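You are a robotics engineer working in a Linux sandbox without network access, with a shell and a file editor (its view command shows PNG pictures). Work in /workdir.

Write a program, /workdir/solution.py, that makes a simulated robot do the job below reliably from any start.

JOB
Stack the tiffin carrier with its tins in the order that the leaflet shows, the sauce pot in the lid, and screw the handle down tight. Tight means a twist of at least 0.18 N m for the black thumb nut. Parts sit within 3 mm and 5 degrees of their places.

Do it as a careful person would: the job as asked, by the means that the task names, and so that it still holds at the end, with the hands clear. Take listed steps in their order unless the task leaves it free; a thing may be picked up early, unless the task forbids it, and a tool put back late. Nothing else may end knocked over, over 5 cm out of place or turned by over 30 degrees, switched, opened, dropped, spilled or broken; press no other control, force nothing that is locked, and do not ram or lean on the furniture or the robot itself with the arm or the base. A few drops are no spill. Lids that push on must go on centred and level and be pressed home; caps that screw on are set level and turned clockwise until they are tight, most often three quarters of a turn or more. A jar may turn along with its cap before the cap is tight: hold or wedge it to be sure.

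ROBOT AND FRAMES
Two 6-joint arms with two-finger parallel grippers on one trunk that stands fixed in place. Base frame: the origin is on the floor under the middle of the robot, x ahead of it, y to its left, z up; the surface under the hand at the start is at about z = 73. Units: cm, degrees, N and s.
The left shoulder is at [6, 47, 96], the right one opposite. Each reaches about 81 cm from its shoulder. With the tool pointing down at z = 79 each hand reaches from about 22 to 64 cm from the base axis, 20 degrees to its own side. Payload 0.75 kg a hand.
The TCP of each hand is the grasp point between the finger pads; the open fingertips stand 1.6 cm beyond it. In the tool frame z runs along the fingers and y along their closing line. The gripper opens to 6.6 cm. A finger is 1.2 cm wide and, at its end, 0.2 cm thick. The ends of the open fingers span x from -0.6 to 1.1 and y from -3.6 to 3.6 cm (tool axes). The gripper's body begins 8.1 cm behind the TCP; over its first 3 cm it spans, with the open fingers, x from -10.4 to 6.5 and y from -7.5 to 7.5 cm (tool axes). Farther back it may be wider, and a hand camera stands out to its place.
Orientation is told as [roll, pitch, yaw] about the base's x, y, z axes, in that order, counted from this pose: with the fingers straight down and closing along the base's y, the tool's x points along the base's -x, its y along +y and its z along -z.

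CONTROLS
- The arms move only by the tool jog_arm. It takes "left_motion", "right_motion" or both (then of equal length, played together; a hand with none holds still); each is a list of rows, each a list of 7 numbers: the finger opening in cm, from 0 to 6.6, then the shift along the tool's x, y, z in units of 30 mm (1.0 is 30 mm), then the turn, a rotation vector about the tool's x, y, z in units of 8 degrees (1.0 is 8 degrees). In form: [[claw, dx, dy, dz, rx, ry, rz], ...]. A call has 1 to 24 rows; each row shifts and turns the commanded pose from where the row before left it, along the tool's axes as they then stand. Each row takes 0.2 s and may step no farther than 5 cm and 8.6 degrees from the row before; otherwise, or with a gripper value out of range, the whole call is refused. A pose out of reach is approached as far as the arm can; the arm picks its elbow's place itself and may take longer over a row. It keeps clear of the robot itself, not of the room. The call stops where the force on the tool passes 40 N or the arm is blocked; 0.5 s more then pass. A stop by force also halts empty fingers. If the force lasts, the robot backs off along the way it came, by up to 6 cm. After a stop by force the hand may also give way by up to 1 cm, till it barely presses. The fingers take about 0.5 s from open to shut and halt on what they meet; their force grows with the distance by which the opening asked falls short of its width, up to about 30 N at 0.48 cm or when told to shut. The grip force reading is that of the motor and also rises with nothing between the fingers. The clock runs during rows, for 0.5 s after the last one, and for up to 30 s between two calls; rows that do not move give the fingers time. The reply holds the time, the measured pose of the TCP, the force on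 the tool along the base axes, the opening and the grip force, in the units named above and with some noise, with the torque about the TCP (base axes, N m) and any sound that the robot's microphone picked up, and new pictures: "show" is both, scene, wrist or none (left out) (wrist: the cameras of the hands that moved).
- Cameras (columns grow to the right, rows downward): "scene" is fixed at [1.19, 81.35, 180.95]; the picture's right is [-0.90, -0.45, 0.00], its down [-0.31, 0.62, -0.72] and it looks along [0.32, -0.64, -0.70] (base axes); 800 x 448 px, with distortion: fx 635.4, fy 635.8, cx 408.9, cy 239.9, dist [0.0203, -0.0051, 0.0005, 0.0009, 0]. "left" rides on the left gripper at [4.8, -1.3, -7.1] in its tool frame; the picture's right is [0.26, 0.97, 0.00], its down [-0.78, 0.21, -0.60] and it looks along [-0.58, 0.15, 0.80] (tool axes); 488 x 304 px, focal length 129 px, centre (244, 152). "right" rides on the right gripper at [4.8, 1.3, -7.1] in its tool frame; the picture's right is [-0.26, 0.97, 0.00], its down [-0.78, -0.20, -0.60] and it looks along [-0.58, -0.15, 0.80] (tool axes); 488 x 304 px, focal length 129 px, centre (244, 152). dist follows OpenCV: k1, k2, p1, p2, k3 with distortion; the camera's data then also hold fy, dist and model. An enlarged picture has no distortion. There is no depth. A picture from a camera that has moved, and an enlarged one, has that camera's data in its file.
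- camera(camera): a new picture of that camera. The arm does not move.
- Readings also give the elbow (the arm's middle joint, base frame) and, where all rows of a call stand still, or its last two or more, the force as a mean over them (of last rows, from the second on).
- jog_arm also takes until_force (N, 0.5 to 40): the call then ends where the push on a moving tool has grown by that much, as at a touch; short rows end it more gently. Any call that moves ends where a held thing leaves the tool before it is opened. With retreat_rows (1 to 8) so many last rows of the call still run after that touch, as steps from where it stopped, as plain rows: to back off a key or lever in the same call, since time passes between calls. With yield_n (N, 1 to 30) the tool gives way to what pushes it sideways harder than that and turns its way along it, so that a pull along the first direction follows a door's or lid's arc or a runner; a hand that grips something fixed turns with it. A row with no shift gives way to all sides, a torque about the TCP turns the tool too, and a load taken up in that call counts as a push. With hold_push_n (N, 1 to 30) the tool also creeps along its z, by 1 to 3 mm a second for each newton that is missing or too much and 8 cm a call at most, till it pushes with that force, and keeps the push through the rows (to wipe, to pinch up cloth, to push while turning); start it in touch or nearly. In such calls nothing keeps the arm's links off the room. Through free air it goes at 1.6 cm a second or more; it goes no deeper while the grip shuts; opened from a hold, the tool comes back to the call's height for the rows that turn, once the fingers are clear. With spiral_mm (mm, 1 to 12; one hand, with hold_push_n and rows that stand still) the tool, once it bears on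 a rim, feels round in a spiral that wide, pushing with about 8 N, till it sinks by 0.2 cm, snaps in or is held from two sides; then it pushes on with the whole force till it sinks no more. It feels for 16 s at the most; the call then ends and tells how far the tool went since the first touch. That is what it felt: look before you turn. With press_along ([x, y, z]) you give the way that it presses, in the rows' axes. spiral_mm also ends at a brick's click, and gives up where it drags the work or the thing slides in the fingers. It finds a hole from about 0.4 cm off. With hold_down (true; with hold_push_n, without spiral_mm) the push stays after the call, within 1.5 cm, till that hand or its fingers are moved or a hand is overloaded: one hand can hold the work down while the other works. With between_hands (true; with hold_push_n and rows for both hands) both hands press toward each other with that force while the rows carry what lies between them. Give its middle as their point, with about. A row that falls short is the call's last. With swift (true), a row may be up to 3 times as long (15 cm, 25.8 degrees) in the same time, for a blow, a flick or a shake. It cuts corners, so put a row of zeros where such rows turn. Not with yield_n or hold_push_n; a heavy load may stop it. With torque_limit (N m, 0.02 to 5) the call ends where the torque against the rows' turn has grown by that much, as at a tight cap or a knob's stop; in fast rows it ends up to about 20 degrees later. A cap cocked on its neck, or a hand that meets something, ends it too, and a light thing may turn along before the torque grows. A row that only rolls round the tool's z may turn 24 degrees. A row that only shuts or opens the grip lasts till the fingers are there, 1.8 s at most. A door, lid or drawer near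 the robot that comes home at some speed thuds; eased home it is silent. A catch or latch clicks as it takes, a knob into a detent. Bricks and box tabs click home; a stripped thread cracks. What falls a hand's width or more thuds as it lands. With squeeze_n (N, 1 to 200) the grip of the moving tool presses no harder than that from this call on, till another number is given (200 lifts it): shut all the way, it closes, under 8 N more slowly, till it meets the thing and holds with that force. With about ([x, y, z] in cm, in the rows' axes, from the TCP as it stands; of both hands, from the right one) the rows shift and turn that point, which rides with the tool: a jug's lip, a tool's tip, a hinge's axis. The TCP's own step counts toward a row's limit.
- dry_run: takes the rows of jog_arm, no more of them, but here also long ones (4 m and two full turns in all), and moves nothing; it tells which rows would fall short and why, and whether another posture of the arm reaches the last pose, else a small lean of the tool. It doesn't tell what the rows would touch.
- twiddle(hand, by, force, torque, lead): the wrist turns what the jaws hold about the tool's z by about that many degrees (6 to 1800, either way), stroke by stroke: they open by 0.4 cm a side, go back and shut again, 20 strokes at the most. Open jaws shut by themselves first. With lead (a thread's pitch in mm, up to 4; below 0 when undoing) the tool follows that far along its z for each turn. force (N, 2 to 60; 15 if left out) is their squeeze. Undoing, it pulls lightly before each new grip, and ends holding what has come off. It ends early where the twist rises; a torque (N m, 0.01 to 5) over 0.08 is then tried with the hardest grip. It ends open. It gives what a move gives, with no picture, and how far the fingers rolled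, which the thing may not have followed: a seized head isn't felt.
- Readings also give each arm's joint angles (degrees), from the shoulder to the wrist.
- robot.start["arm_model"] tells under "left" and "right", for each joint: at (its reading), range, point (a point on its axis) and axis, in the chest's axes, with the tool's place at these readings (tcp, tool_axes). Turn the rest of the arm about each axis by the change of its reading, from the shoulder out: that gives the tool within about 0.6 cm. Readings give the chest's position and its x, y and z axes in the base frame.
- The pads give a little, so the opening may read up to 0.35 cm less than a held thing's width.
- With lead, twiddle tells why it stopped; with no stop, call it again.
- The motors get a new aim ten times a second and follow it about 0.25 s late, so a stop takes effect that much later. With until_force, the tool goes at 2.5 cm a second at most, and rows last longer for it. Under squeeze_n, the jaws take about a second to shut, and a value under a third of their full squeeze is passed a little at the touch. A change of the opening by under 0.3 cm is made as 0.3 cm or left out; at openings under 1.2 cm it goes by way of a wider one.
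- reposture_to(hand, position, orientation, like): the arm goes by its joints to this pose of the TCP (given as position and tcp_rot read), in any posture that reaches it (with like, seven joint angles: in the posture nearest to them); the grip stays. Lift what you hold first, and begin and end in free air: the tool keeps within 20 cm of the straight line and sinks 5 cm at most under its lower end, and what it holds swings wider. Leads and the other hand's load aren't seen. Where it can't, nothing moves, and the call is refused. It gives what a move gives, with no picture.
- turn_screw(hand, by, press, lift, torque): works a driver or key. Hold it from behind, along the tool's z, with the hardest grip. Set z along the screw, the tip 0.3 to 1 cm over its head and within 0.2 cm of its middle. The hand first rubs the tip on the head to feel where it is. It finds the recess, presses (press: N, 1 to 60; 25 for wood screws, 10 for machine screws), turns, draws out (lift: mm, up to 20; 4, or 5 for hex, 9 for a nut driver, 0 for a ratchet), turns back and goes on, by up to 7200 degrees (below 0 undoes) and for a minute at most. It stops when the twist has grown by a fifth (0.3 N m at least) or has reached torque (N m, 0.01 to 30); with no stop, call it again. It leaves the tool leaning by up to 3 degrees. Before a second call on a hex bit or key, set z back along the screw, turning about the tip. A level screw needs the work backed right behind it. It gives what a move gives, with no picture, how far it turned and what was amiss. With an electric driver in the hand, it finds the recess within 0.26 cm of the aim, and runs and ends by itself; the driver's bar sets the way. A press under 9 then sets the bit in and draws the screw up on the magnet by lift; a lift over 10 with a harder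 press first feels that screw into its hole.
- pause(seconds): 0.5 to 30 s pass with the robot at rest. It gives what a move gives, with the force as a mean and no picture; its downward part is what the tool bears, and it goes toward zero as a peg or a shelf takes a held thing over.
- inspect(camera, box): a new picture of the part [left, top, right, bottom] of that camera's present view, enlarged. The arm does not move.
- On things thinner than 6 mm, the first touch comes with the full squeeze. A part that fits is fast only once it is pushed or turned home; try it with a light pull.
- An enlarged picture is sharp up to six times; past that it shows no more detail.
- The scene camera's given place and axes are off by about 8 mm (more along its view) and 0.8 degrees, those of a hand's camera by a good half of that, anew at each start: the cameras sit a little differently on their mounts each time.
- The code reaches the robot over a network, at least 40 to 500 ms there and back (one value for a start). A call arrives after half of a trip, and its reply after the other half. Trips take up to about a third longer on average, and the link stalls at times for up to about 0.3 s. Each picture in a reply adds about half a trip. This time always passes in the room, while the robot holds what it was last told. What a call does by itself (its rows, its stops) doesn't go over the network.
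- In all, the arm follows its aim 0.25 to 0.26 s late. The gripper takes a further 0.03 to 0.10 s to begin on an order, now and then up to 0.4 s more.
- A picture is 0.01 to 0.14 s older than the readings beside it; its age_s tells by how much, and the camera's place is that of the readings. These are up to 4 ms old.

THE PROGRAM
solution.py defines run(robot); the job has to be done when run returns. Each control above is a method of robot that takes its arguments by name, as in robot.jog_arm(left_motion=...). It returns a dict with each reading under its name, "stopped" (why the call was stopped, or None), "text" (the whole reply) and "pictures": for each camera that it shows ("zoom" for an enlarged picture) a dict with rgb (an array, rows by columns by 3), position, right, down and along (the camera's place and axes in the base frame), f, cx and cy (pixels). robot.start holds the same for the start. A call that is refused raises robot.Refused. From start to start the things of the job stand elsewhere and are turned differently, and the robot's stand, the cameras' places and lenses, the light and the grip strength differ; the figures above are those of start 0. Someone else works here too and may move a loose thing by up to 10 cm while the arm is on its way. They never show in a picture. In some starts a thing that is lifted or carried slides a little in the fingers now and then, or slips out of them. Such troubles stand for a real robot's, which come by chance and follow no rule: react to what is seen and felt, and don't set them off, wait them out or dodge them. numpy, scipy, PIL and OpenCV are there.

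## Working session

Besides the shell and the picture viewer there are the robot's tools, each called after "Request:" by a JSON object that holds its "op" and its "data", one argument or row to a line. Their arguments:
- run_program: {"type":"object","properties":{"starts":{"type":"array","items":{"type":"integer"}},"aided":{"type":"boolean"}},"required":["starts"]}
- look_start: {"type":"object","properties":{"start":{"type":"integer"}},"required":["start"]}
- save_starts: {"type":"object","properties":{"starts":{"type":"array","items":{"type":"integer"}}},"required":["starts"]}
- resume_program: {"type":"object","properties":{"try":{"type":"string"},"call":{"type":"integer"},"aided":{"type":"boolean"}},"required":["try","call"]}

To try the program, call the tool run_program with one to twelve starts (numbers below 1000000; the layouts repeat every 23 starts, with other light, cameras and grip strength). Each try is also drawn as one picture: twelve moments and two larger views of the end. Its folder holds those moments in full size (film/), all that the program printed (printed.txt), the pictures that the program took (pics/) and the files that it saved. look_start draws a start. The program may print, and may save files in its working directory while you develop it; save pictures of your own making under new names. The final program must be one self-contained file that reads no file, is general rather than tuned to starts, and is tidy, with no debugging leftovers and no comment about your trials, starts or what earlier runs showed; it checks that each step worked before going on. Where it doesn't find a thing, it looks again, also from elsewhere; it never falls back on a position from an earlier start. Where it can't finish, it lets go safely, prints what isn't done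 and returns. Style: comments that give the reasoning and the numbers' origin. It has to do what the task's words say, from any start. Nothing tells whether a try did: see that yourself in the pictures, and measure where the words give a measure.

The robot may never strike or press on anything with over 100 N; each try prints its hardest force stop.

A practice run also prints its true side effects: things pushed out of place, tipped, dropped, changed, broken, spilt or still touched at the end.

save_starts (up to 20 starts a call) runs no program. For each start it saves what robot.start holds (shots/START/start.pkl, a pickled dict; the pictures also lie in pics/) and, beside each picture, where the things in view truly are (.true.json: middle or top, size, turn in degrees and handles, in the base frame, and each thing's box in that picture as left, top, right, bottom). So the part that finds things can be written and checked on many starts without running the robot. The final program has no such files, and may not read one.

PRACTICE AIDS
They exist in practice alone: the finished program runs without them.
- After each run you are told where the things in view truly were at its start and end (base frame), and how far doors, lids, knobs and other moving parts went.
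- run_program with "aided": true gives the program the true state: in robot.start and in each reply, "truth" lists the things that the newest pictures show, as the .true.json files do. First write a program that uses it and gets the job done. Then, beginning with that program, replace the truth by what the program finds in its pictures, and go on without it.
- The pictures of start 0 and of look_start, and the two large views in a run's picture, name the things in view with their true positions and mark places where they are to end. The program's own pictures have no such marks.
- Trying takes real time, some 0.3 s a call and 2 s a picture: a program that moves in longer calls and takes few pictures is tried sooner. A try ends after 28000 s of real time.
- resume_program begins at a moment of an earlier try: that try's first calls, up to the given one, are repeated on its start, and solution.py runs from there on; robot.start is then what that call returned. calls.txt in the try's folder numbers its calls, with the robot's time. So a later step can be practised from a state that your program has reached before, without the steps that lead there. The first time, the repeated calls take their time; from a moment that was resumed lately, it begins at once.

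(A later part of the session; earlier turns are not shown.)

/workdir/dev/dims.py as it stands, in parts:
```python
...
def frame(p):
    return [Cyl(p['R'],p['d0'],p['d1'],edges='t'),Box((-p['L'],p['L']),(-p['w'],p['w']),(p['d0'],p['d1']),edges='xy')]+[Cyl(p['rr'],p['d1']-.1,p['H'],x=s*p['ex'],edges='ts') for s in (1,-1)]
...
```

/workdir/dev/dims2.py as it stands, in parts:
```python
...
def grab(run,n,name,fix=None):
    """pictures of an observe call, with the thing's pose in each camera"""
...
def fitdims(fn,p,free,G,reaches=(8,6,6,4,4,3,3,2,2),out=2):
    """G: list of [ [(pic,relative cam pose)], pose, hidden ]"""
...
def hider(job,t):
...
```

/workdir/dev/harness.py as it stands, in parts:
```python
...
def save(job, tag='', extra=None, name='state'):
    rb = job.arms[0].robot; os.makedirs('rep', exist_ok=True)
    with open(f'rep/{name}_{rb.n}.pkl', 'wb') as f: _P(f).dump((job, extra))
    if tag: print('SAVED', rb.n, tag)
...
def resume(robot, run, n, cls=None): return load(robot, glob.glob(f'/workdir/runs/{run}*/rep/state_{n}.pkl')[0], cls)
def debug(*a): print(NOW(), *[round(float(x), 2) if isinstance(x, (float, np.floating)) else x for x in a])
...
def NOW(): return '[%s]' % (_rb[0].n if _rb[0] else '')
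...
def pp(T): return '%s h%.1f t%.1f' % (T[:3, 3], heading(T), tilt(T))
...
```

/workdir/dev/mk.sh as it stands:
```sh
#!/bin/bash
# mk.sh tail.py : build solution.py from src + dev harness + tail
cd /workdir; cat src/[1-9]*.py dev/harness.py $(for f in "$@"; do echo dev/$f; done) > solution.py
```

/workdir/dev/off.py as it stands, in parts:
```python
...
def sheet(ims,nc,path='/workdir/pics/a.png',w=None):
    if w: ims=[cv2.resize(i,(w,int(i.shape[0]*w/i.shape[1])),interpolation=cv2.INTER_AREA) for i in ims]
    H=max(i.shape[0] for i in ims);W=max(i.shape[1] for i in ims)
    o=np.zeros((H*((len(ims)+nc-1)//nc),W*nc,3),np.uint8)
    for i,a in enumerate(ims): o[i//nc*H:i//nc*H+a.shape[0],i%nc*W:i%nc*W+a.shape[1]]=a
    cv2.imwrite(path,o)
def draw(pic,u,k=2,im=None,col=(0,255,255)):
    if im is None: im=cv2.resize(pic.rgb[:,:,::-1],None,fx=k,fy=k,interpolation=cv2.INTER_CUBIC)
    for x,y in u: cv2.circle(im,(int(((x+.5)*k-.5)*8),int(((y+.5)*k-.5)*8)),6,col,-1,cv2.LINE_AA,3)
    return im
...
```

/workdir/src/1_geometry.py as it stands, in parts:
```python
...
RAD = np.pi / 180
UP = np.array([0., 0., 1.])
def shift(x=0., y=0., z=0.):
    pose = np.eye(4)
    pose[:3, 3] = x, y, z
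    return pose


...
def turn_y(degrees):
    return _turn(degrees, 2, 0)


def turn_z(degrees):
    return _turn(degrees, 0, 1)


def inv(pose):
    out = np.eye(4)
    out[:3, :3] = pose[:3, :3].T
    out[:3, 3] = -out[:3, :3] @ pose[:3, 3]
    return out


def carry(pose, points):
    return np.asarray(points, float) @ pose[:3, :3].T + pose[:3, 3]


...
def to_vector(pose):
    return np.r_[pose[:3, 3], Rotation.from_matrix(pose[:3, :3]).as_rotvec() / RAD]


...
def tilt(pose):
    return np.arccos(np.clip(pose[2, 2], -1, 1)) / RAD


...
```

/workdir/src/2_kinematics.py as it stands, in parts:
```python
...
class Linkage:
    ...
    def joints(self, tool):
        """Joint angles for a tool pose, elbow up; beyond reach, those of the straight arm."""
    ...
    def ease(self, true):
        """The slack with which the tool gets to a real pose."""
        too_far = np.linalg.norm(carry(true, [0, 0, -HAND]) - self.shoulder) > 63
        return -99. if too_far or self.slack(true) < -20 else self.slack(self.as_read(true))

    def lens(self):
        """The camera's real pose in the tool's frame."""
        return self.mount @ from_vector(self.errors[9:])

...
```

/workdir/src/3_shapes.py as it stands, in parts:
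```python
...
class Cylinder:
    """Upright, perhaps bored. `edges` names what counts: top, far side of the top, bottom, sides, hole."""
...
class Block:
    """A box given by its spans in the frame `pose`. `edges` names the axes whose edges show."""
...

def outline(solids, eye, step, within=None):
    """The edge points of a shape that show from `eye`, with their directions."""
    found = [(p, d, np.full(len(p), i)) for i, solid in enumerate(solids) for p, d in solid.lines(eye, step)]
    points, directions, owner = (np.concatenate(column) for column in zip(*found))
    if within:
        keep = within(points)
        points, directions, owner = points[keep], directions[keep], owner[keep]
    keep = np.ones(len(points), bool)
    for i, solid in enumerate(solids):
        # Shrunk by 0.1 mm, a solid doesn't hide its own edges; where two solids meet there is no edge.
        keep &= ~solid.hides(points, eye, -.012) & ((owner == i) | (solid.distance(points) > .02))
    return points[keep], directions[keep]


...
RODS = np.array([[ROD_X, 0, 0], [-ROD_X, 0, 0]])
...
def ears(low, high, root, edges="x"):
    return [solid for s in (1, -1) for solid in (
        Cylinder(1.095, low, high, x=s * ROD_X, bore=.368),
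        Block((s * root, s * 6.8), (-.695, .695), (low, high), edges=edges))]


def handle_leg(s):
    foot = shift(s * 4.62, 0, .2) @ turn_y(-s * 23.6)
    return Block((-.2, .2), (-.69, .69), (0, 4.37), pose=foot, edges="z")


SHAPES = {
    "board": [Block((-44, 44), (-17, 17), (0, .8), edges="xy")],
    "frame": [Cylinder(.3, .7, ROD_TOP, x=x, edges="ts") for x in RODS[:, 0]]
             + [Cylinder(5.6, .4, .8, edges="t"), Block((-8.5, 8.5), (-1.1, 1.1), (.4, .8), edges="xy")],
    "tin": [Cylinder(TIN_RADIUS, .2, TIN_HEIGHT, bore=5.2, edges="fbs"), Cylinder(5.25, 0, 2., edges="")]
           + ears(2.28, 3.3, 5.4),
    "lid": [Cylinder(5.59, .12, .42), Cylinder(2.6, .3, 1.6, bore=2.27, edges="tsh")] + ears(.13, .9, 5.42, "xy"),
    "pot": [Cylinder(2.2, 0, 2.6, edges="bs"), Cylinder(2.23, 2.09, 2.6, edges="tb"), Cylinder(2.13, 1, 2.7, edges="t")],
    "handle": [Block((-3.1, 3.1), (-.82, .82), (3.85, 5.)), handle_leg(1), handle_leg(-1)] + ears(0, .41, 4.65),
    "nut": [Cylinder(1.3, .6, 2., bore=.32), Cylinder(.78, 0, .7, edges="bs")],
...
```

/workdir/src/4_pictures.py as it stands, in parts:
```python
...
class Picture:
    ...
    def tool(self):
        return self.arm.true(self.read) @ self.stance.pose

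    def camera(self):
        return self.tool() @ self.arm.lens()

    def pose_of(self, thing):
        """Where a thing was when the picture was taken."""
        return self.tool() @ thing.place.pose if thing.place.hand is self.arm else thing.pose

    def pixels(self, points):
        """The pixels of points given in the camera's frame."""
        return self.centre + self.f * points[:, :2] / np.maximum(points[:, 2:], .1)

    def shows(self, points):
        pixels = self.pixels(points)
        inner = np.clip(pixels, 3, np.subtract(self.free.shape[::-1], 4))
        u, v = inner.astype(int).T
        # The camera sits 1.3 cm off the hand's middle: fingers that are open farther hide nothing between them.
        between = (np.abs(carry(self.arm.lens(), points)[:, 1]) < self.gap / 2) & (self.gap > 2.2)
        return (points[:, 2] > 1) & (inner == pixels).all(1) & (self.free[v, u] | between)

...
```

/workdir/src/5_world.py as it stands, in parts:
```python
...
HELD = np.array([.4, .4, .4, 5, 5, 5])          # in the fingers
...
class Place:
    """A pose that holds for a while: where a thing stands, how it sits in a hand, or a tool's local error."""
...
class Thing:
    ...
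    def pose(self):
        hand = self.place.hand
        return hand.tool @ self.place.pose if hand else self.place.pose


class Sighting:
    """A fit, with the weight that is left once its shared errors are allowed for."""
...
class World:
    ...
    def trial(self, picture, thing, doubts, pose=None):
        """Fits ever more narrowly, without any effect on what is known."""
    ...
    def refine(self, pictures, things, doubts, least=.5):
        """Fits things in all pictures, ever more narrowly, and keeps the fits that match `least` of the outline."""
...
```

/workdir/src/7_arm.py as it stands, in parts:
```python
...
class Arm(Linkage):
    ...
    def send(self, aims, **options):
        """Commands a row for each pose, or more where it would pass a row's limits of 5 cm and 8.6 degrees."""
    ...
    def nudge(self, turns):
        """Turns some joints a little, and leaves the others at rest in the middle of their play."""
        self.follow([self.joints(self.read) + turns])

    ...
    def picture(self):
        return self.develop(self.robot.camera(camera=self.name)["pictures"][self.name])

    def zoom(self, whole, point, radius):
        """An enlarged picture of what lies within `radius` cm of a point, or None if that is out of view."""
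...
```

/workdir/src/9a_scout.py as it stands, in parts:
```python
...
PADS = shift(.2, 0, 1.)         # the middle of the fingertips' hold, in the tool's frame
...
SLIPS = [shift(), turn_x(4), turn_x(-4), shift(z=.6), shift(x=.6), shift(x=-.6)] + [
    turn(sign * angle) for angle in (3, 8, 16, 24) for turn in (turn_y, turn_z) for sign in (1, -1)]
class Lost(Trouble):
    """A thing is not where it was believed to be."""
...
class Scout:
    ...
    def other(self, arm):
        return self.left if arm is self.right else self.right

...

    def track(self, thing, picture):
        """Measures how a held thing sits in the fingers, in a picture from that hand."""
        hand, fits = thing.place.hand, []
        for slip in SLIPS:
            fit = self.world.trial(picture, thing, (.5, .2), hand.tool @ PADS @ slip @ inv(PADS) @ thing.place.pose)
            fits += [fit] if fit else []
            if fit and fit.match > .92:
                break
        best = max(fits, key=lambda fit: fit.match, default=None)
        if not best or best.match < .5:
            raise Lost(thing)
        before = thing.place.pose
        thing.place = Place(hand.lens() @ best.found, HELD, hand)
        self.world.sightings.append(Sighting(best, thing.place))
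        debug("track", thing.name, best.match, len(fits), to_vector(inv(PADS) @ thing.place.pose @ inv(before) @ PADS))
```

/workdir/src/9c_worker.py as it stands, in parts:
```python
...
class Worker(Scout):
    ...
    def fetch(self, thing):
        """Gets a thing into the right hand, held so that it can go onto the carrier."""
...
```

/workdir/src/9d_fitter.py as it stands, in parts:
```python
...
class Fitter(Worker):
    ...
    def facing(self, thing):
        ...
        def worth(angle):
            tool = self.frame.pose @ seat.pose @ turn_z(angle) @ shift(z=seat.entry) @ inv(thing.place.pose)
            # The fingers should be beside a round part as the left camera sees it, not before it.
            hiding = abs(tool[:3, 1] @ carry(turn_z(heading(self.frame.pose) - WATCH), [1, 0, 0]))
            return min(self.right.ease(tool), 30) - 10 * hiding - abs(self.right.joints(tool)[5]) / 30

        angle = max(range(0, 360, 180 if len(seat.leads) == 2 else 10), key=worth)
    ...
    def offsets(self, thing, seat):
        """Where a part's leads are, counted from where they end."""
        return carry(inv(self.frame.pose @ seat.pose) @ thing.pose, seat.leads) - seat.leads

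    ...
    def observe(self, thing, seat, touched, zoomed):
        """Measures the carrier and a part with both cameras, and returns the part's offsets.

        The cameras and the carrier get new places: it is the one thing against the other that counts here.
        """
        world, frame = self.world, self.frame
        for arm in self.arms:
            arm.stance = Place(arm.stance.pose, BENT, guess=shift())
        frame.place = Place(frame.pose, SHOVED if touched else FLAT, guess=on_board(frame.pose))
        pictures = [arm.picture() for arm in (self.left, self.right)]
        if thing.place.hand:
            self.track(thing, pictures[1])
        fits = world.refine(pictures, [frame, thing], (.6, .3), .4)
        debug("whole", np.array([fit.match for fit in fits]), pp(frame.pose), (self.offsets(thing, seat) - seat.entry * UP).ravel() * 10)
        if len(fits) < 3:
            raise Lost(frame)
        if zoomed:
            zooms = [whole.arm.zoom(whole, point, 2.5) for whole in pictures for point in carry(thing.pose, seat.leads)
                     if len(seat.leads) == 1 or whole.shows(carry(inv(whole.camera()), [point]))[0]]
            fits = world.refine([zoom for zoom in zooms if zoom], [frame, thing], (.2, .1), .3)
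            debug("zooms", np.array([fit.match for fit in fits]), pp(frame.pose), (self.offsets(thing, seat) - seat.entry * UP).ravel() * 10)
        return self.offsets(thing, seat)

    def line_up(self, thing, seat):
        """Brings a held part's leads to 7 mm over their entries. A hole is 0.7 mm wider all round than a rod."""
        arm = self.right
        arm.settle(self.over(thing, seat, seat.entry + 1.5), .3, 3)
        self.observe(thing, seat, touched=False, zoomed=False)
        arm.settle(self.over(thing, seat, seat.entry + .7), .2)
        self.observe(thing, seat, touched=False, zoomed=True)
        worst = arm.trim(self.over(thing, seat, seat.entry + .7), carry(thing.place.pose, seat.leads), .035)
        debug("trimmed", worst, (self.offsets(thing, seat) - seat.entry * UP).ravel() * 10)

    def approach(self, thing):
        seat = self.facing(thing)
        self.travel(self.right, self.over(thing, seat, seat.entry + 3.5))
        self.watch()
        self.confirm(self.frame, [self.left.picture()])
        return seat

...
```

View /workdir/pics/a.png

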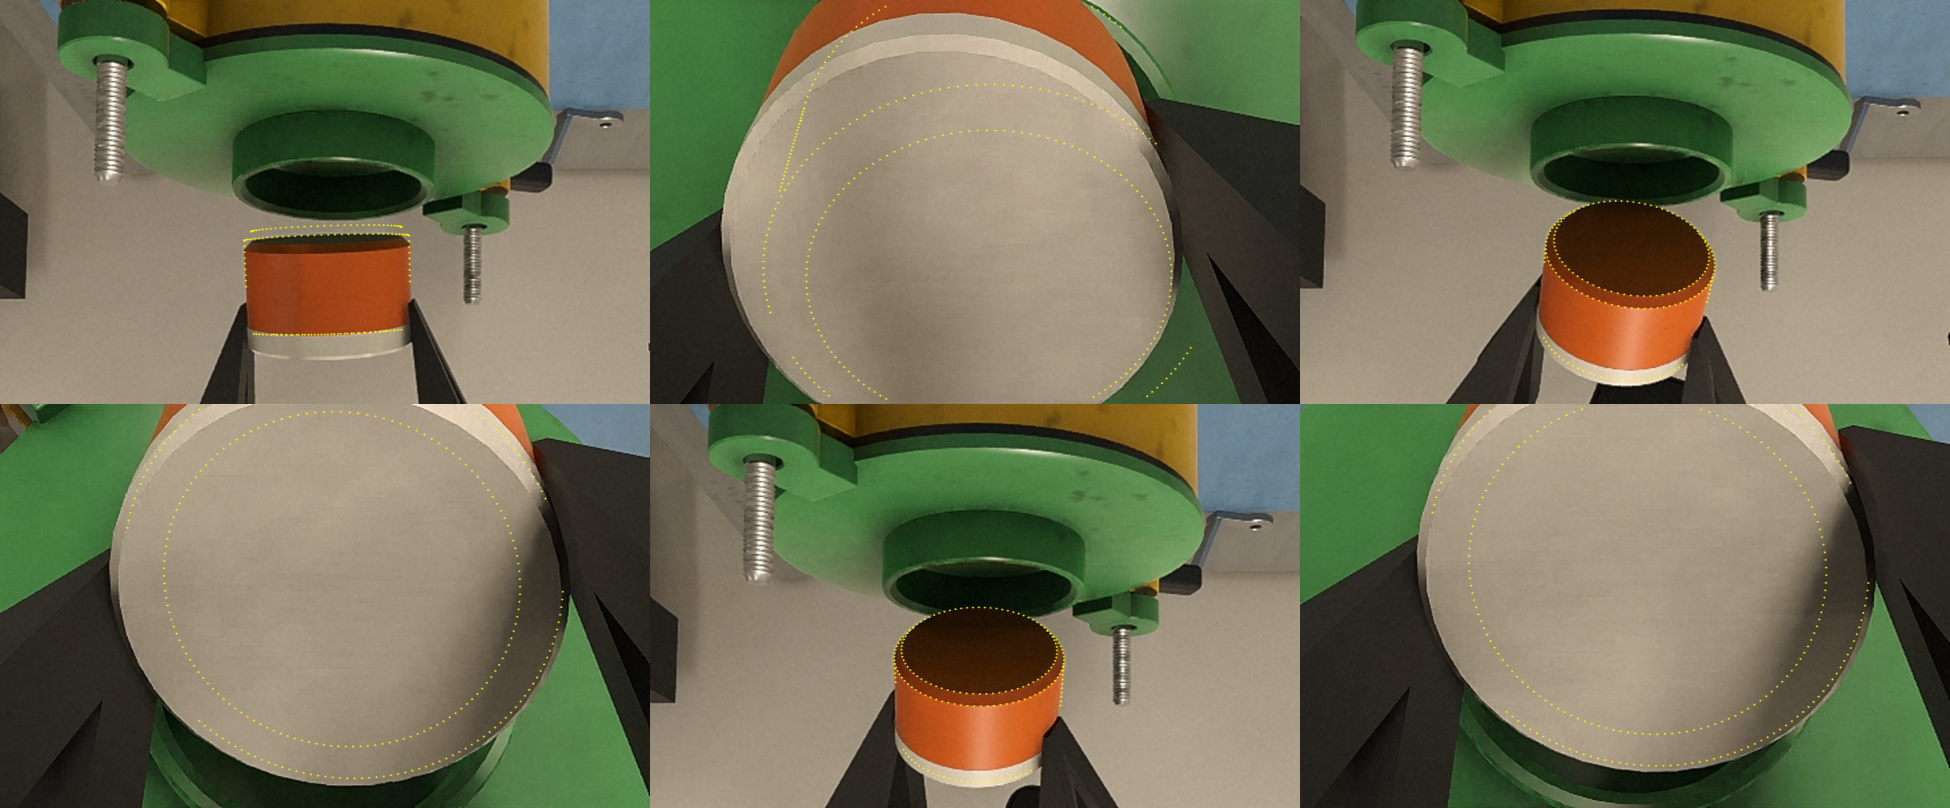

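```bash
cd /workdir && python - <<'E'
p='src/3_shapes.py';s=open(p).read()
s=s.replace('''    "pot": [Cylinder(2.2, 0, 2.6, edges="bs"), Cylinder(2.23, 2.09, 2.6, edges="tb"), Cylinder(2.13, 1, 2.7, edges="t")],
''','''    "pot": [Cylinder(2., 0, 1, edges="b"), Cylinder(2.2, .21, 2.2, edges="bs"),
            Cylinder(2.23, 2.1, 2.6, edges="tb"), Cylinder(2.11, 1, 2.7, edges="t")],
''')
open(p,'w').write(s)
E
cd dev && cat > t10.py <<'E'
from dims2 import *
ims=[]
for n in (467,471,489,497,501,510,519):
    job,t,pics=grab('025',n,'pot');t.solids=tuple(SHAPES['pot']);W=job.world;arm=job.right
    t.place=Place(inv(job.grasp[arm].pose)@shift(),HELD,arm)
    for pic in [p for p in pics if p.arm is arm]:
        r=[]
        for slip in SLIPS:
            f=W.trial(pic,t,(.5,.2) if pic.f<140 else (.5,.2,.1),arm.tool@PADS@slip@inv(PADS)@t.place.pose)
            P=arm.lens()@f.found;r.append((f.match,P[:3,3],P[:3,2]/RAD,f))
        b=max(r,key=lambda x:x[0]);print(n,int(pic.f),'first %.2f'%r[0][0],r[0][1],r[0][2][:2],' best %.2f'%b[0],b[1],b[2][:2],len(r[0][3].points))
        if n in(471,501):
          for x in (r[0],b):
            im=draw(pic,pic.pixels(carry(x[3].found,x[3].points)),6 if pic.f<140 else 1)
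            ims.append(im[460:1160:1,900:2000] if pic.f<140 else im)
sheet(ims,4,w=488)
E
python t10.py
```

```text
467 129 first 0.69 [-0.   -0.05  3.2 ] [ 3.84 -0.13]  best 0.79 [ 0.02 -0.04  3.23] [ 0.75 -1.13] 104
471 129 first 0.67 [ 0.   -0.09  3.21] [3.51 0.84]  best 0.79 [-0.79 -0.29  3.62] [17.   4.5] 105
471 762 first 0.44 [-0.65 -0.37  3.16] [16.12  5.85]  best 0.47 [-0.85 -0.12  3.33] [19.33 -0.07] 425
489 129 first 0.68 [-0.01 -0.06  3.24] [3.95 0.03]  best 0.77 [ 0.03 -0.08  3.24] [ 0.71 -0.34] 103
489 768 first 0.50 [0.01 0.1  3.14] [ 3.92 -2.83]  best 0.53 [-0.26 -0.05  3.46] [ 4.23 -1.39] 416
497 129 first 0.73 [ 0.02 -0.07  3.25] [0.96 0.48]  best 0.78 [ 0.03 -0.07  3.23] [0.88 0.21] 105
501 129 first 0.72 [ 0.03 -0.11  3.24] [0.7  1.63]  best 0.74 [ 0.03 -0.11  3.26] [ 0.53 -0.07] 104
501 760 first 0.51 [-0.23 -0.05  3.43] [ 3.82 -1.32]  best 0.58 [-0.25 -0.02  3.44] [ 4.08 -1.91] 472
510 129 first 0.69 [ 0.04 -0.06  3.23] [0.75 0.96]  best 0.75 [ 0.06 -0.04  3.2 ] [ 0.35 -0.43] 105
510 733 first 0.58 [-0.24 -0.03  3.46] [ 4.05 -1.76]  best 0.62 [-0.24 -0.03  3.45] [ 3.98 -1.82] 391
519 129 first 0.74 [ 0.08 -0.05  3.23] [ 0.21 -0.31]  best 0.77 [ 0.08 -0.06  3.24] [0.14 0.19] 104
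519 757 first 0.59 [-0.22 -0.02  3.47] [ 4.04 -1.94]  best 0.64 [-0.23 -0.01  3.47] [ 4.07 -2.09] 433
```

View /workdir/pics/a.png

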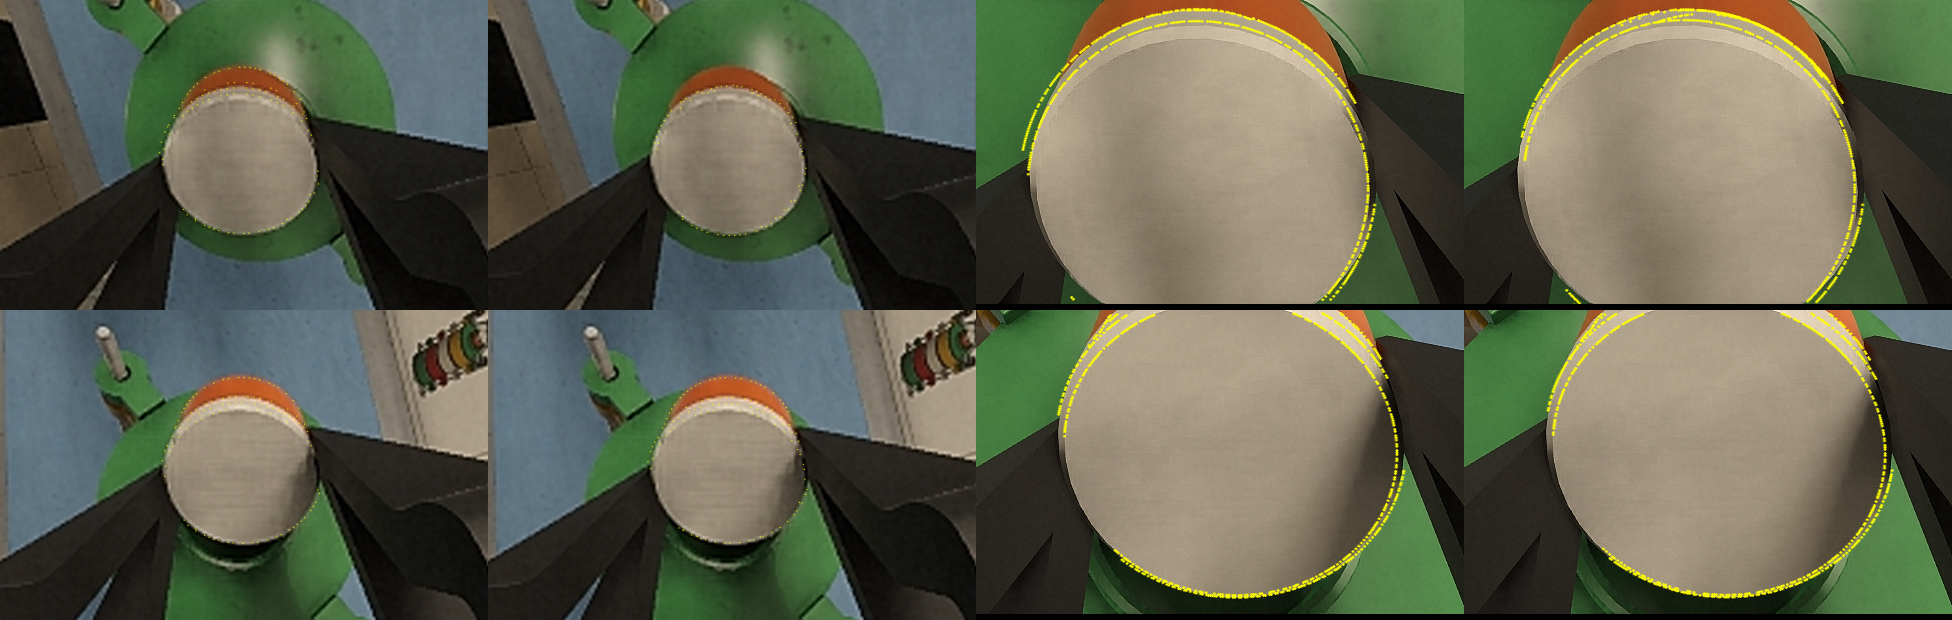

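```bash
cd /workdir && python - <<'E'
p='src/3_shapes.py';s=open(p).read()
s=s.replace('''    "pot": [Cylinder(2., 0, 1, edges="b"), Cylinder(2.2, .21, 2.2, edges="bs"),
            Cylinder(2.23, 2.1, 2.6, edges="tb"), Cylinder(2.11, 1, 2.7, edges="t")],
''','''    "pot": [Cylinder(2., 0, 1, edges="b"), Cylinder(2.2, .21, 2.2, edges="bs"), Cylinder(2.225, 2.1, 2.62, edges="fb")],
''')
s=s.replace('''def outline(solids''','''class Bar(Block):
    """A block with rounded edges, of which only the silhouette shows."""

    def __init__(self, x, y, z, radius, pose=np.eye(4)):
        super().__init__(x, y, z, pose)
        self.radius = radius

    def lines(self, eye, step):
        for points, directions in Block(*np.c_[-self.half, self.half] + [self.radius, -self.radius]).lines(eye, step):
            normal = np.cross(directions[0], carry(inv(self.pose), eye) - points[0])
            normal *= np.sign(normal @ points[0]) / np.linalg.norm(normal)
            if (normal * points[0] >= 0).all():
                yield carry(self.pose, points + self.radius * normal), directions @ self.pose[:3, :3].T

    def hides(self, points, eye, grow):
        return super().hides(points, eye, grow - .42 * self.radius)      # the largest box inside it

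    def moved(self, x, z):
        return Bar(*np.c_[-self.half, self.half], self.radius, shift(x, 0, z) @ self.pose)


def outline(solids''')
open(p,'w').write(s)
E
cd dev && python t10.py && cat > t11.py <<'E'
from dims2 import *
def handle(p):
    S=[Bar((-p['bx'],p['bx']),(-p['by'],p['by']),(p['b0'],p['H']),p['rr'])]
    for s in (1,-1):
        S+=[Block((-p['lt'],p['lt']),(-p['nw'],p['nw']),(.1,4.3),pose=shift(s*p['k0'],0,.2)@turn_y(-s*p['ang']*20),edges='z'),
            Cylinder(p['er'],0,p['e1'],x=s*7.4,bore=p['hr']),Block((s*p['root'],s*6.8),(-p['nw'],p['nw']),(0,p['e1']),edges='x')]
    return S
p=dict(bx=3.2,by=.85,b0=3.75,H=5.2,rr=.3,lt=.2,nw=.695,k0=4.62,ang=23.6/20,er=1.095,e1=.41,hr=.368,root=4.5)
G=[]
for n in (556,585,596,605):
    job,t,pics=grab('025',n,'handle');W=job.world
    t.solids=tuple(handle(p));W.sightings=[s for s in W.sightings if s.place.hand is None]
    t.place=Place(t.place.pose,HELD,t.place.hand)
    f=W.refine(pics[:2],[t],(.6,.3),.2);print([round(x.match,2) for x in f])
    f=W.refine(pics,[t],(.3,.15),.2);print([round(x.match,2) for x in f])
    h=hider(job,t)
    for arm in job.arms: G.append([[(q,q.camera()) for q in pics if q.arm is arm],pics[1].pose_of(t),h])
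ims=fitdims(handle,p,'bx by b0 rr lt nw k0 ang er e1 hr',G,reaches=(5,5,4,4,3,3,2,2))
sheet(ims[:3]+ims[-7:-1],3,w=650)
E
cp ../pics/a.png ../pics/b.png; time python t11.py
```

```text
467 129 first 0.90 [ 0.03 -0.05  3.25] [ 0.11 -0.73]  best 0.91 [ 0.03 -0.06  3.26] [ 0.09 -0.39] 68
471 129 first 0.89 [ 0.03 -0.08  3.26] [0.2  0.12]  best 0.98 [-0.81 -0.16  3.67] [16.73  0.88] 64
471 762 first 0.42 [ 0.06 -0.01  3.27] [-0.36 -1.55]  best 0.75 [-0.96 -0.06  3.46] [20.98 -2.58] 242
489 129 first 0.88 [ 0.02 -0.08  3.29] [ 0.42 -0.61]  best 1.00 [-0.37  0.03  3.51] [ 7.76 -4.28] 67
489 768 first 0.89 [-0.31 -0.02  3.51] [ 5.34 -2.32]  best 0.91 [-0.31 -0.02  3.51] [ 5.32 -2.28] 197
497 129 first 0.96 [ 0.01 -0.08  3.28] [ 0.82 -0.67]  best 0.96 [ 0.01 -0.08  3.28] [ 0.82 -0.67] 69
501 129 first 0.90 [ 0.02 -0.11  3.29] [ 0.61 -0.08]  best 0.92 [ 0.02 -0.1   3.28] [ 0.52 -0.3 ] 71
501 760 first 0.76 [-0.51 -0.06  3.62] [ 9.86 -1.74]  best 0.85 [-0.32 -0.03  3.51] [ 5.64 -2.19] 191
510 129 first 0.82 [ 0.04 -0.02  3.23] [ 0.39 -0.96]  best 0.94 [-0.75 -0.28  3.46] [16.87  3.65] 66
510 733 first 0.92 [-0.32 -0.03  3.52] [ 5.67 -2.23]  best 0.94 [-0.33 -0.03  3.52] [ 5.77 -2.2 ] 163
519 129 first 0.88 [ 0.08 -0.05  3.26] [ 0.05 -0.75]  best 0.93 [-1.08 -0.09  3.2 ] [26.41 -1.32] 65
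519 757 first 0.80 [-0.51 -0.06  3.65] [10.33 -1.92]  best 0.83 [-0.39 -0.06  3.54] [9.52 0.1 ] 179
[0.82, 0.92]
[0.8, 0.9, 0.4, 0.46, 0.67]
[0.75, 0.94]
[0.75, 0.94, 0.59, 0.56, 0.75]
[0.75, 0.95]
[0.69, 0.94, 0.62, 0.66, 0.67]
[0.78, 0.95]
[0.76, 0.95, 0.63, 0.68, 0.78, 0.85]
{'bx': 3.276, 'by': 0.845, 'b0': 3.633, 'H': 5.2, 'rr': 0.324, 'lt': 0.175, 'nw': 0.672, 'k0': 4.622, 'ang': 1.146, 'er': 1.071, 'e1': 0.445, 'hr': 0.416, 'root': 4.5}
real	2m13.179s
user	3m42.489s
sys	0m10.749s
```

View /workdir/pics/a.png

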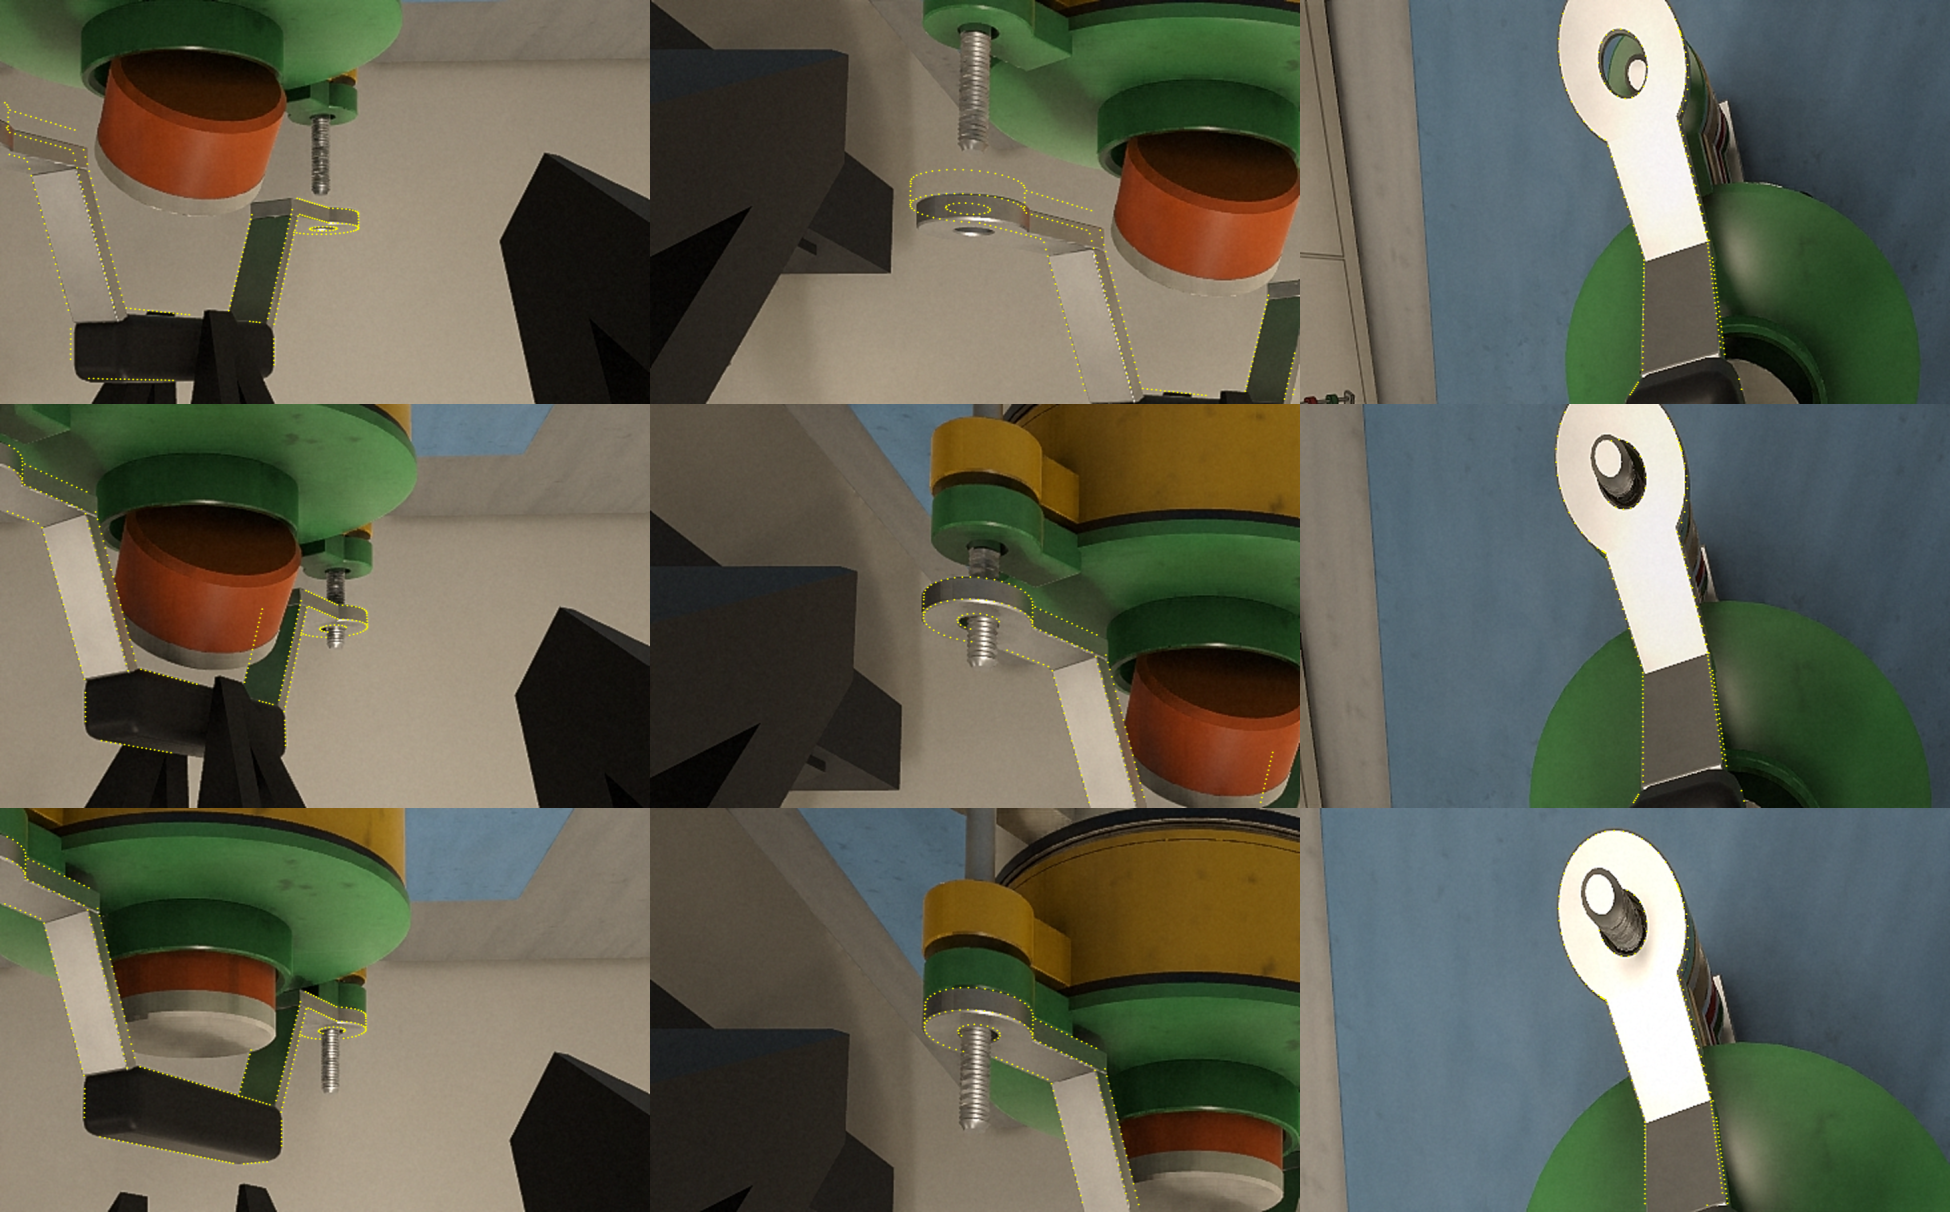

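```bash
cd /workdir && python - <<'E'
p='src/3_shapes.py';s=open(p).read()
s=s.replace('''    foot = shift(s * 4.62, 0, .2) @ turn_y(-s * 23.6)
    return Block((-.2, .2), (-.69, .69), (0, 4.37), pose=foot, edges="z")''','''    return Block((-.2, .2), (-.69, .69), (.1, 4.3), pose=shift(s * 4.62, 0, .2) @ turn_y(-s * 23.3), edges="z")''')
s=s.replace('''[Block((-3.1, 3.1), (-.82, .82), (3.85, 5.)), handle_leg(1), handle_leg(-1)] + ears(0, .41, 4.65)''','''[Bar((-3.25, 3.25), (-.85, .85), (3.65, 5.2), .3), handle_leg(1), handle_leg(-1)] + ears(0, .41, 4.5)''')
open(p,'w').write(s)

p='src/9a_scout.py';s=open(p).read()
i=s.index('    def track(')
s=s[:i]+'''    def track(self, thing, picture, witnesses=()):
        """Measures how a held thing sits in the fingers, in a picture from that hand.

        From one side, a swung thing can look much like a straight one. So each way that it may
        have slipped is also held against other pictures, and has to fit the better the larger it is.
        """
        hand, before, options = thing.place.hand, thing.place.pose, []
        for slip in SLIPS:
            fit = self.world.trial(picture, thing, (.5, .2), hand.tool @ PADS @ slip @ inv(PADS) @ before)
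            pose = fit and hand.lens() @ fit.found
            if not fit or any(np.abs(carry(pose, RODS) - carry(other, RODS)).max() < .06
                              and np.abs(pose[:3, 2] - other[:3, 2]).max() < RAD for _, _, other in options):
                continue
            seen = [self.world.trial(witness, thing, (.25,), hand.tool @ pose) for witness in witnesses]
            change = np.abs(to_vector(inv(PADS) @ pose @ inv(before) @ PADS)) @ [.04, .04, .04, .008, .008, .004]
            options.append((np.mean([other.match for other in [fit] + seen if other]) - change, fit, pose))
            if fit.match > .88 and options[-1][0] > .8:
                break
        score, fit, pose = max(options, key=lambda option: option[0], default=(0, None, None))
        if not fit or fit.match < .5:
            raise Lost(thing)
        thing.place = Place(pose, HELD, hand)
        self.world.sightings.append(Sighting(fit, thing.place))
        debug("track", thing.name, fit.match, score, len(options), to_vector(inv(PADS) @ pose @ inv(before) @ PADS))
'''
open(p,'w').write(s)

p='src/9d_fitter.py';s=open(p).read()
i=s.index('        pictures = [arm.picture() for arm in (self.left, self.right)]');j=s.index('    def line_up(')
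s=s[:i]+'''        side, own = pictures = [arm.picture() for arm in (self.left, self.right)]
        if len(world.refine(pictures, [frame], (.6, .3), .4)) < 2:
            raise Lost(frame)
        zooms = self.close_ups(side, thing, seat)
        if thing.place.hand:
            self.track(thing, own, zooms)
        fits = world.refine(pictures, [thing], (.6, .3), .4)
        debug("whole", np.array([fit.match for fit in fits]), pp(frame.pose), (self.offsets(thing, seat) - seat.entry * UP).ravel() * 10)
        if zoomed:
            fits = world.refine(zooms + self.close_ups(own, thing, seat), [frame, thing], (.2, .1), .3)
            debug("zooms", np.array([fit.match for fit in fits]), pp(frame.pose), (self.offsets(thing, seat) - seat.entry * UP).ravel() * 10, tilt(thing.pose))
        return self.offsets(thing, seat)

    def close_ups(self, whole, thing, seat):
        """Enlarged pictures of a part's ears, as far as the fingers don't hide them, or of all of a small part."""
        if len(seat.leads) == 1:
            targets = [(carry(thing.pose, [0, 0, 1.2]), 3.4)]
        else:
            targets = [(ear, 2.5) for ear in carry(thing.pose, seat.leads)
                       if whole.shows(carry(inv(whole.camera()), [ear]))[0]]
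        return [zoom for target in targets if (zoom := whole.arm.zoom(whole, *target))]

'''+s[j:]
s=s.replace('''            return min(self.right.ease(tool), 30) - 10 * hiding - abs(self.right.joints(tool)[5]) / 30
''','''            roll = self.right.joints(tool)[5]
            if thing.kind == "nut":     # wound back, for most of a turn in one stroke
                return -abs(roll + 140)
            return min(self.right.ease(tool), 30) - 10 * hiding - abs(roll) / 30
''')
open(p,'w').write(s)
E
cat > dev/r2.py <<'E'
def reshape(job):
    for t in job.part.values():
        if t is not job.frame: t.solids=tuple(SHAPES[t.kind])
    job.frame.solids=tuple(SHAPES['frame'])+tuple(s.moved(*job.seat[n].pose[[0,2],3]) for n in job.seat if job.part[n] not in job.world.things for s in job.part[n].solids)
def say(arm,tag): print(NOW(),tag,arm.reply['text'].split('\n')[:1],arm.reply['stopped'],pp(arm.tool),arm.force,arm.reply['right_ft_torque'],arm.gap,arm.joints(arm.read))
def run(robot):
    job=resume(robot,'025',611);reshape(job);arm=job.right
    t=job.part['nut 1'];job.fetch(t);save(job,'fetched');seat=job.approach(t);job.line_up(t,seat);save(job,'lined',seat)
    say(arm,'lined')
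    arm.nudge([0,1.3,0,0,0,0]);say(arm,'plunged')
    job.observe(t,seat,True,True);save(job,'plunged',seat)
    q=arm.joints(arm.aim)
    for k in range(3):
        arm.send([arm.aim@turn_z(8*i) for i in range(1,13)]);say(arm,'rolled');print(job.offsets(t,seat)*10)
    job.observe(t,seat,True,True);save(job,'rolled',seat)
E
dev/mk.sh r2.py
```

```text
(no output)
```

Request:
{"op": "resume_program", "data": {
  "try": "025_start5",
  "call": 611,
  "aided": true
}}

```text
start 5: the program ran to its end; ended at 836 s after 38 calls; force stops 0; side effects: tiffin nut1 is still touched; picture: runs/026_start5/film.png
truly, at the start (base frame, cm): green enamel tin middle [38.0, -26.8, 75.6], turned -90.0 degrees; red enamel tin middle [53.5, 14.2, 75.6], turned -90.0 degrees; white enamel tin middle [53.5, -26.8, 75.6], turned -90.0 degrees; yellow enamel tin middle [32.9, 17.9, 75.6], turned 98.0 degrees; carrier lid middle [51.8, 36.0, 74.6], turned -157.0 degrees; orange sauce pot middle [37.8, 34.1, 75.1], turned -163.0 degrees; carrier handle middle [51.4, -48.8, 76.4], turned -21.0 degrees; black thumb nut middle [37.8, -45.9, 74.8], turned 65.0 degrees; black thumb nut middle [32.9, -45.1, 74.8], turned -177.0 degrees; carrier frame middle [47.5, -6.3, 83.0], turned -90.0 degrees; blue prep board middle [44.5, -6.3, 73.4], turned -90.0 degrees; tiffin leaflet middle [74.8, -8.6, 86.3], turned -91.0 degrees
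truly, at the end (base frame, cm): green enamel tin middle [43.9, -12.9, 76.4], turned -56.0 degrees; red enamel tin middle [44.0, -12.8, 80.0], turned -56.0 degrees; white enamel tin middle [43.9, -12.8, 83.6], turned 124.0 degrees; yellow enamel tin middle [43.9, -12.9, 87.2], turned 124.0 degrees; carrier lid middle [43.9, -12.9, 89.8], turned 124.0 degrees; orange sauce pot middle [43.9, -12.9, 90.7], turned 14.0 degrees; carrier handle middle [43.9, -12.9, 92.4], turned 124.0 degrees; black thumb nut middle [37.8, -45.9, 74.8], turned 65.0 degrees; black thumb nut middle [39.9, -6.7, 92.3], turned 97.0 degrees; carrier frame middle [43.9, -12.9, 83.0], turned -56.0 degrees; blue prep board middle [44.5, -6.3, 73.4], turned -90.0 degrees; tiffin leaflet middle [74.8, -8.6, 86.3], turned -91.0 degrees
[614] confirm nut 1 0.95 moved 0.26 [ 33.  -45.3  73.8] h-0.1 t0.0
[617] confirm nut 1 0.92 moved 0.09 [ 33.  -45.3  73.8] h-0.1 t0.0
[621] at nut 1 [-0.07  0.02 -0.02  0.1   0.04 -0.06] [-1.   0.   3.2]
[622] shut 2.43 2.6 [-0.1   0.08 -0.03  0.32  0.1   0.14]
[624] track nut 1 0.9 0.87 1 [-0.13 -0.15  0.11  0.2  -0.78  0.06]
SAVED 624 fetched
[627] confirm frame 0.79 moved 0.13 [ 44.3  -13.08  73.8 ] h122.6 t0.0
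[631] track nut 1 0.88 0.83 5 [ 0.    0.   -0.01 -1.    0.28  0.04]
[631] whole [1.   0.91] [ 44.24 -13.04  73.8 ] h122.5 t0.0 [-1.97 -0.47 18.95]
[635] track nut 1 0.88 0.83 18 [-0.04 -0.    0.07 -0.74 -0.39  0.  ]
[635] whole [0.53 0.89] [ 44.22 -13.13  73.8 ] h122.5 t0.0 [0.53 0.24 3.13]
[636] zooms [0.67 0.5  0.35 0.78] [ 44.18 -13.23  73.79] h122.8 t0.0 [-0.74 -0.17  3.53] 0.63
[637] trimmed 0.04 [0.36 0.06 3.49]
SAVED 637 lined
[637] lined ['time: 822.1'] None [40.13 -7.1  95.01] h8.0 t179.6 [ 0.6  1.5 -0.5] [0.16, -0.09, -0.02] 2.43 [  49.48   35.03   58.89    1.12   84.76 -140.31]
[638] plunged ['time: 822.9'] None [40.12 -7.11 94.32] h8.0 t179.4 [-3.5 -4.7  4.9] [-0.06, -0.02, 0.01] 2.43 [  49.46   35.88   58.71    1.18   84.94 -140.34]
[641] track nut 1 0.89 0.83 1 [ 0.01  0.01 -0.04 -1.57  0.79  0.05]
[641] whole [0.75 0.86] [ 44.2  -13.12  73.77] h122.5 t0.2 [ 1.66  1.56 -0.81]
[642] zooms [0.59 0.72 0.87 0.79] [ 44.21 -13.17  73.75] h122.7 t0.1 [ 1.64  0.94 -1.32] 0.23
SAVED 642 plunged
[643] rolled ['time: 828.4'] None [40.02 -6.75 93.72] h-88.2 t179.2 [1.1 1.6 1. ] [-0.12, 0.0, 0.0] 2.43 [ 49.66  36.8   58.34   1.42  84.85 -44.37]
[[ 0.86 -1.77 11.95]]
[644] rolled ['time: 831.5'] None [40.15 -6.91 93.63] h176.0 t179.2 [0.8 0.3 0.9] [-0.03, -0.08, -0.01] 2.43 [49.46 36.79 58.52  1.36 84.75 51.25]
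[[ 1.37 -0.01 11.06]]
[645] rolled ['time: 834.5'] None [40.11 -7.   93.47] h79.7 t179.0 [0.2 1.2 1.9] [-0.04, -0.06, 0.02] 2.43 [ 49.47  36.93  58.59   1.26  84.93 147.55]
[[ 1.84 -0.27  9.48]]
[648] track nut 1 0.88 0.89 1 [-0.04 -0.02  0.1   0.22 -0.7  -0.01]
[648] whole [0.9  0.88] [ 44.14 -13.14  73.76] h123.4 t0.1 [  0.12  -0.16 -10.06]
[649] zooms [0.55 0.73 0.89 0.87] [ 44.11 -13.17  73.76] h123.8 t0.1 [  0.29   0.18 -10.32] 0.76
SAVED 649 rolled
```

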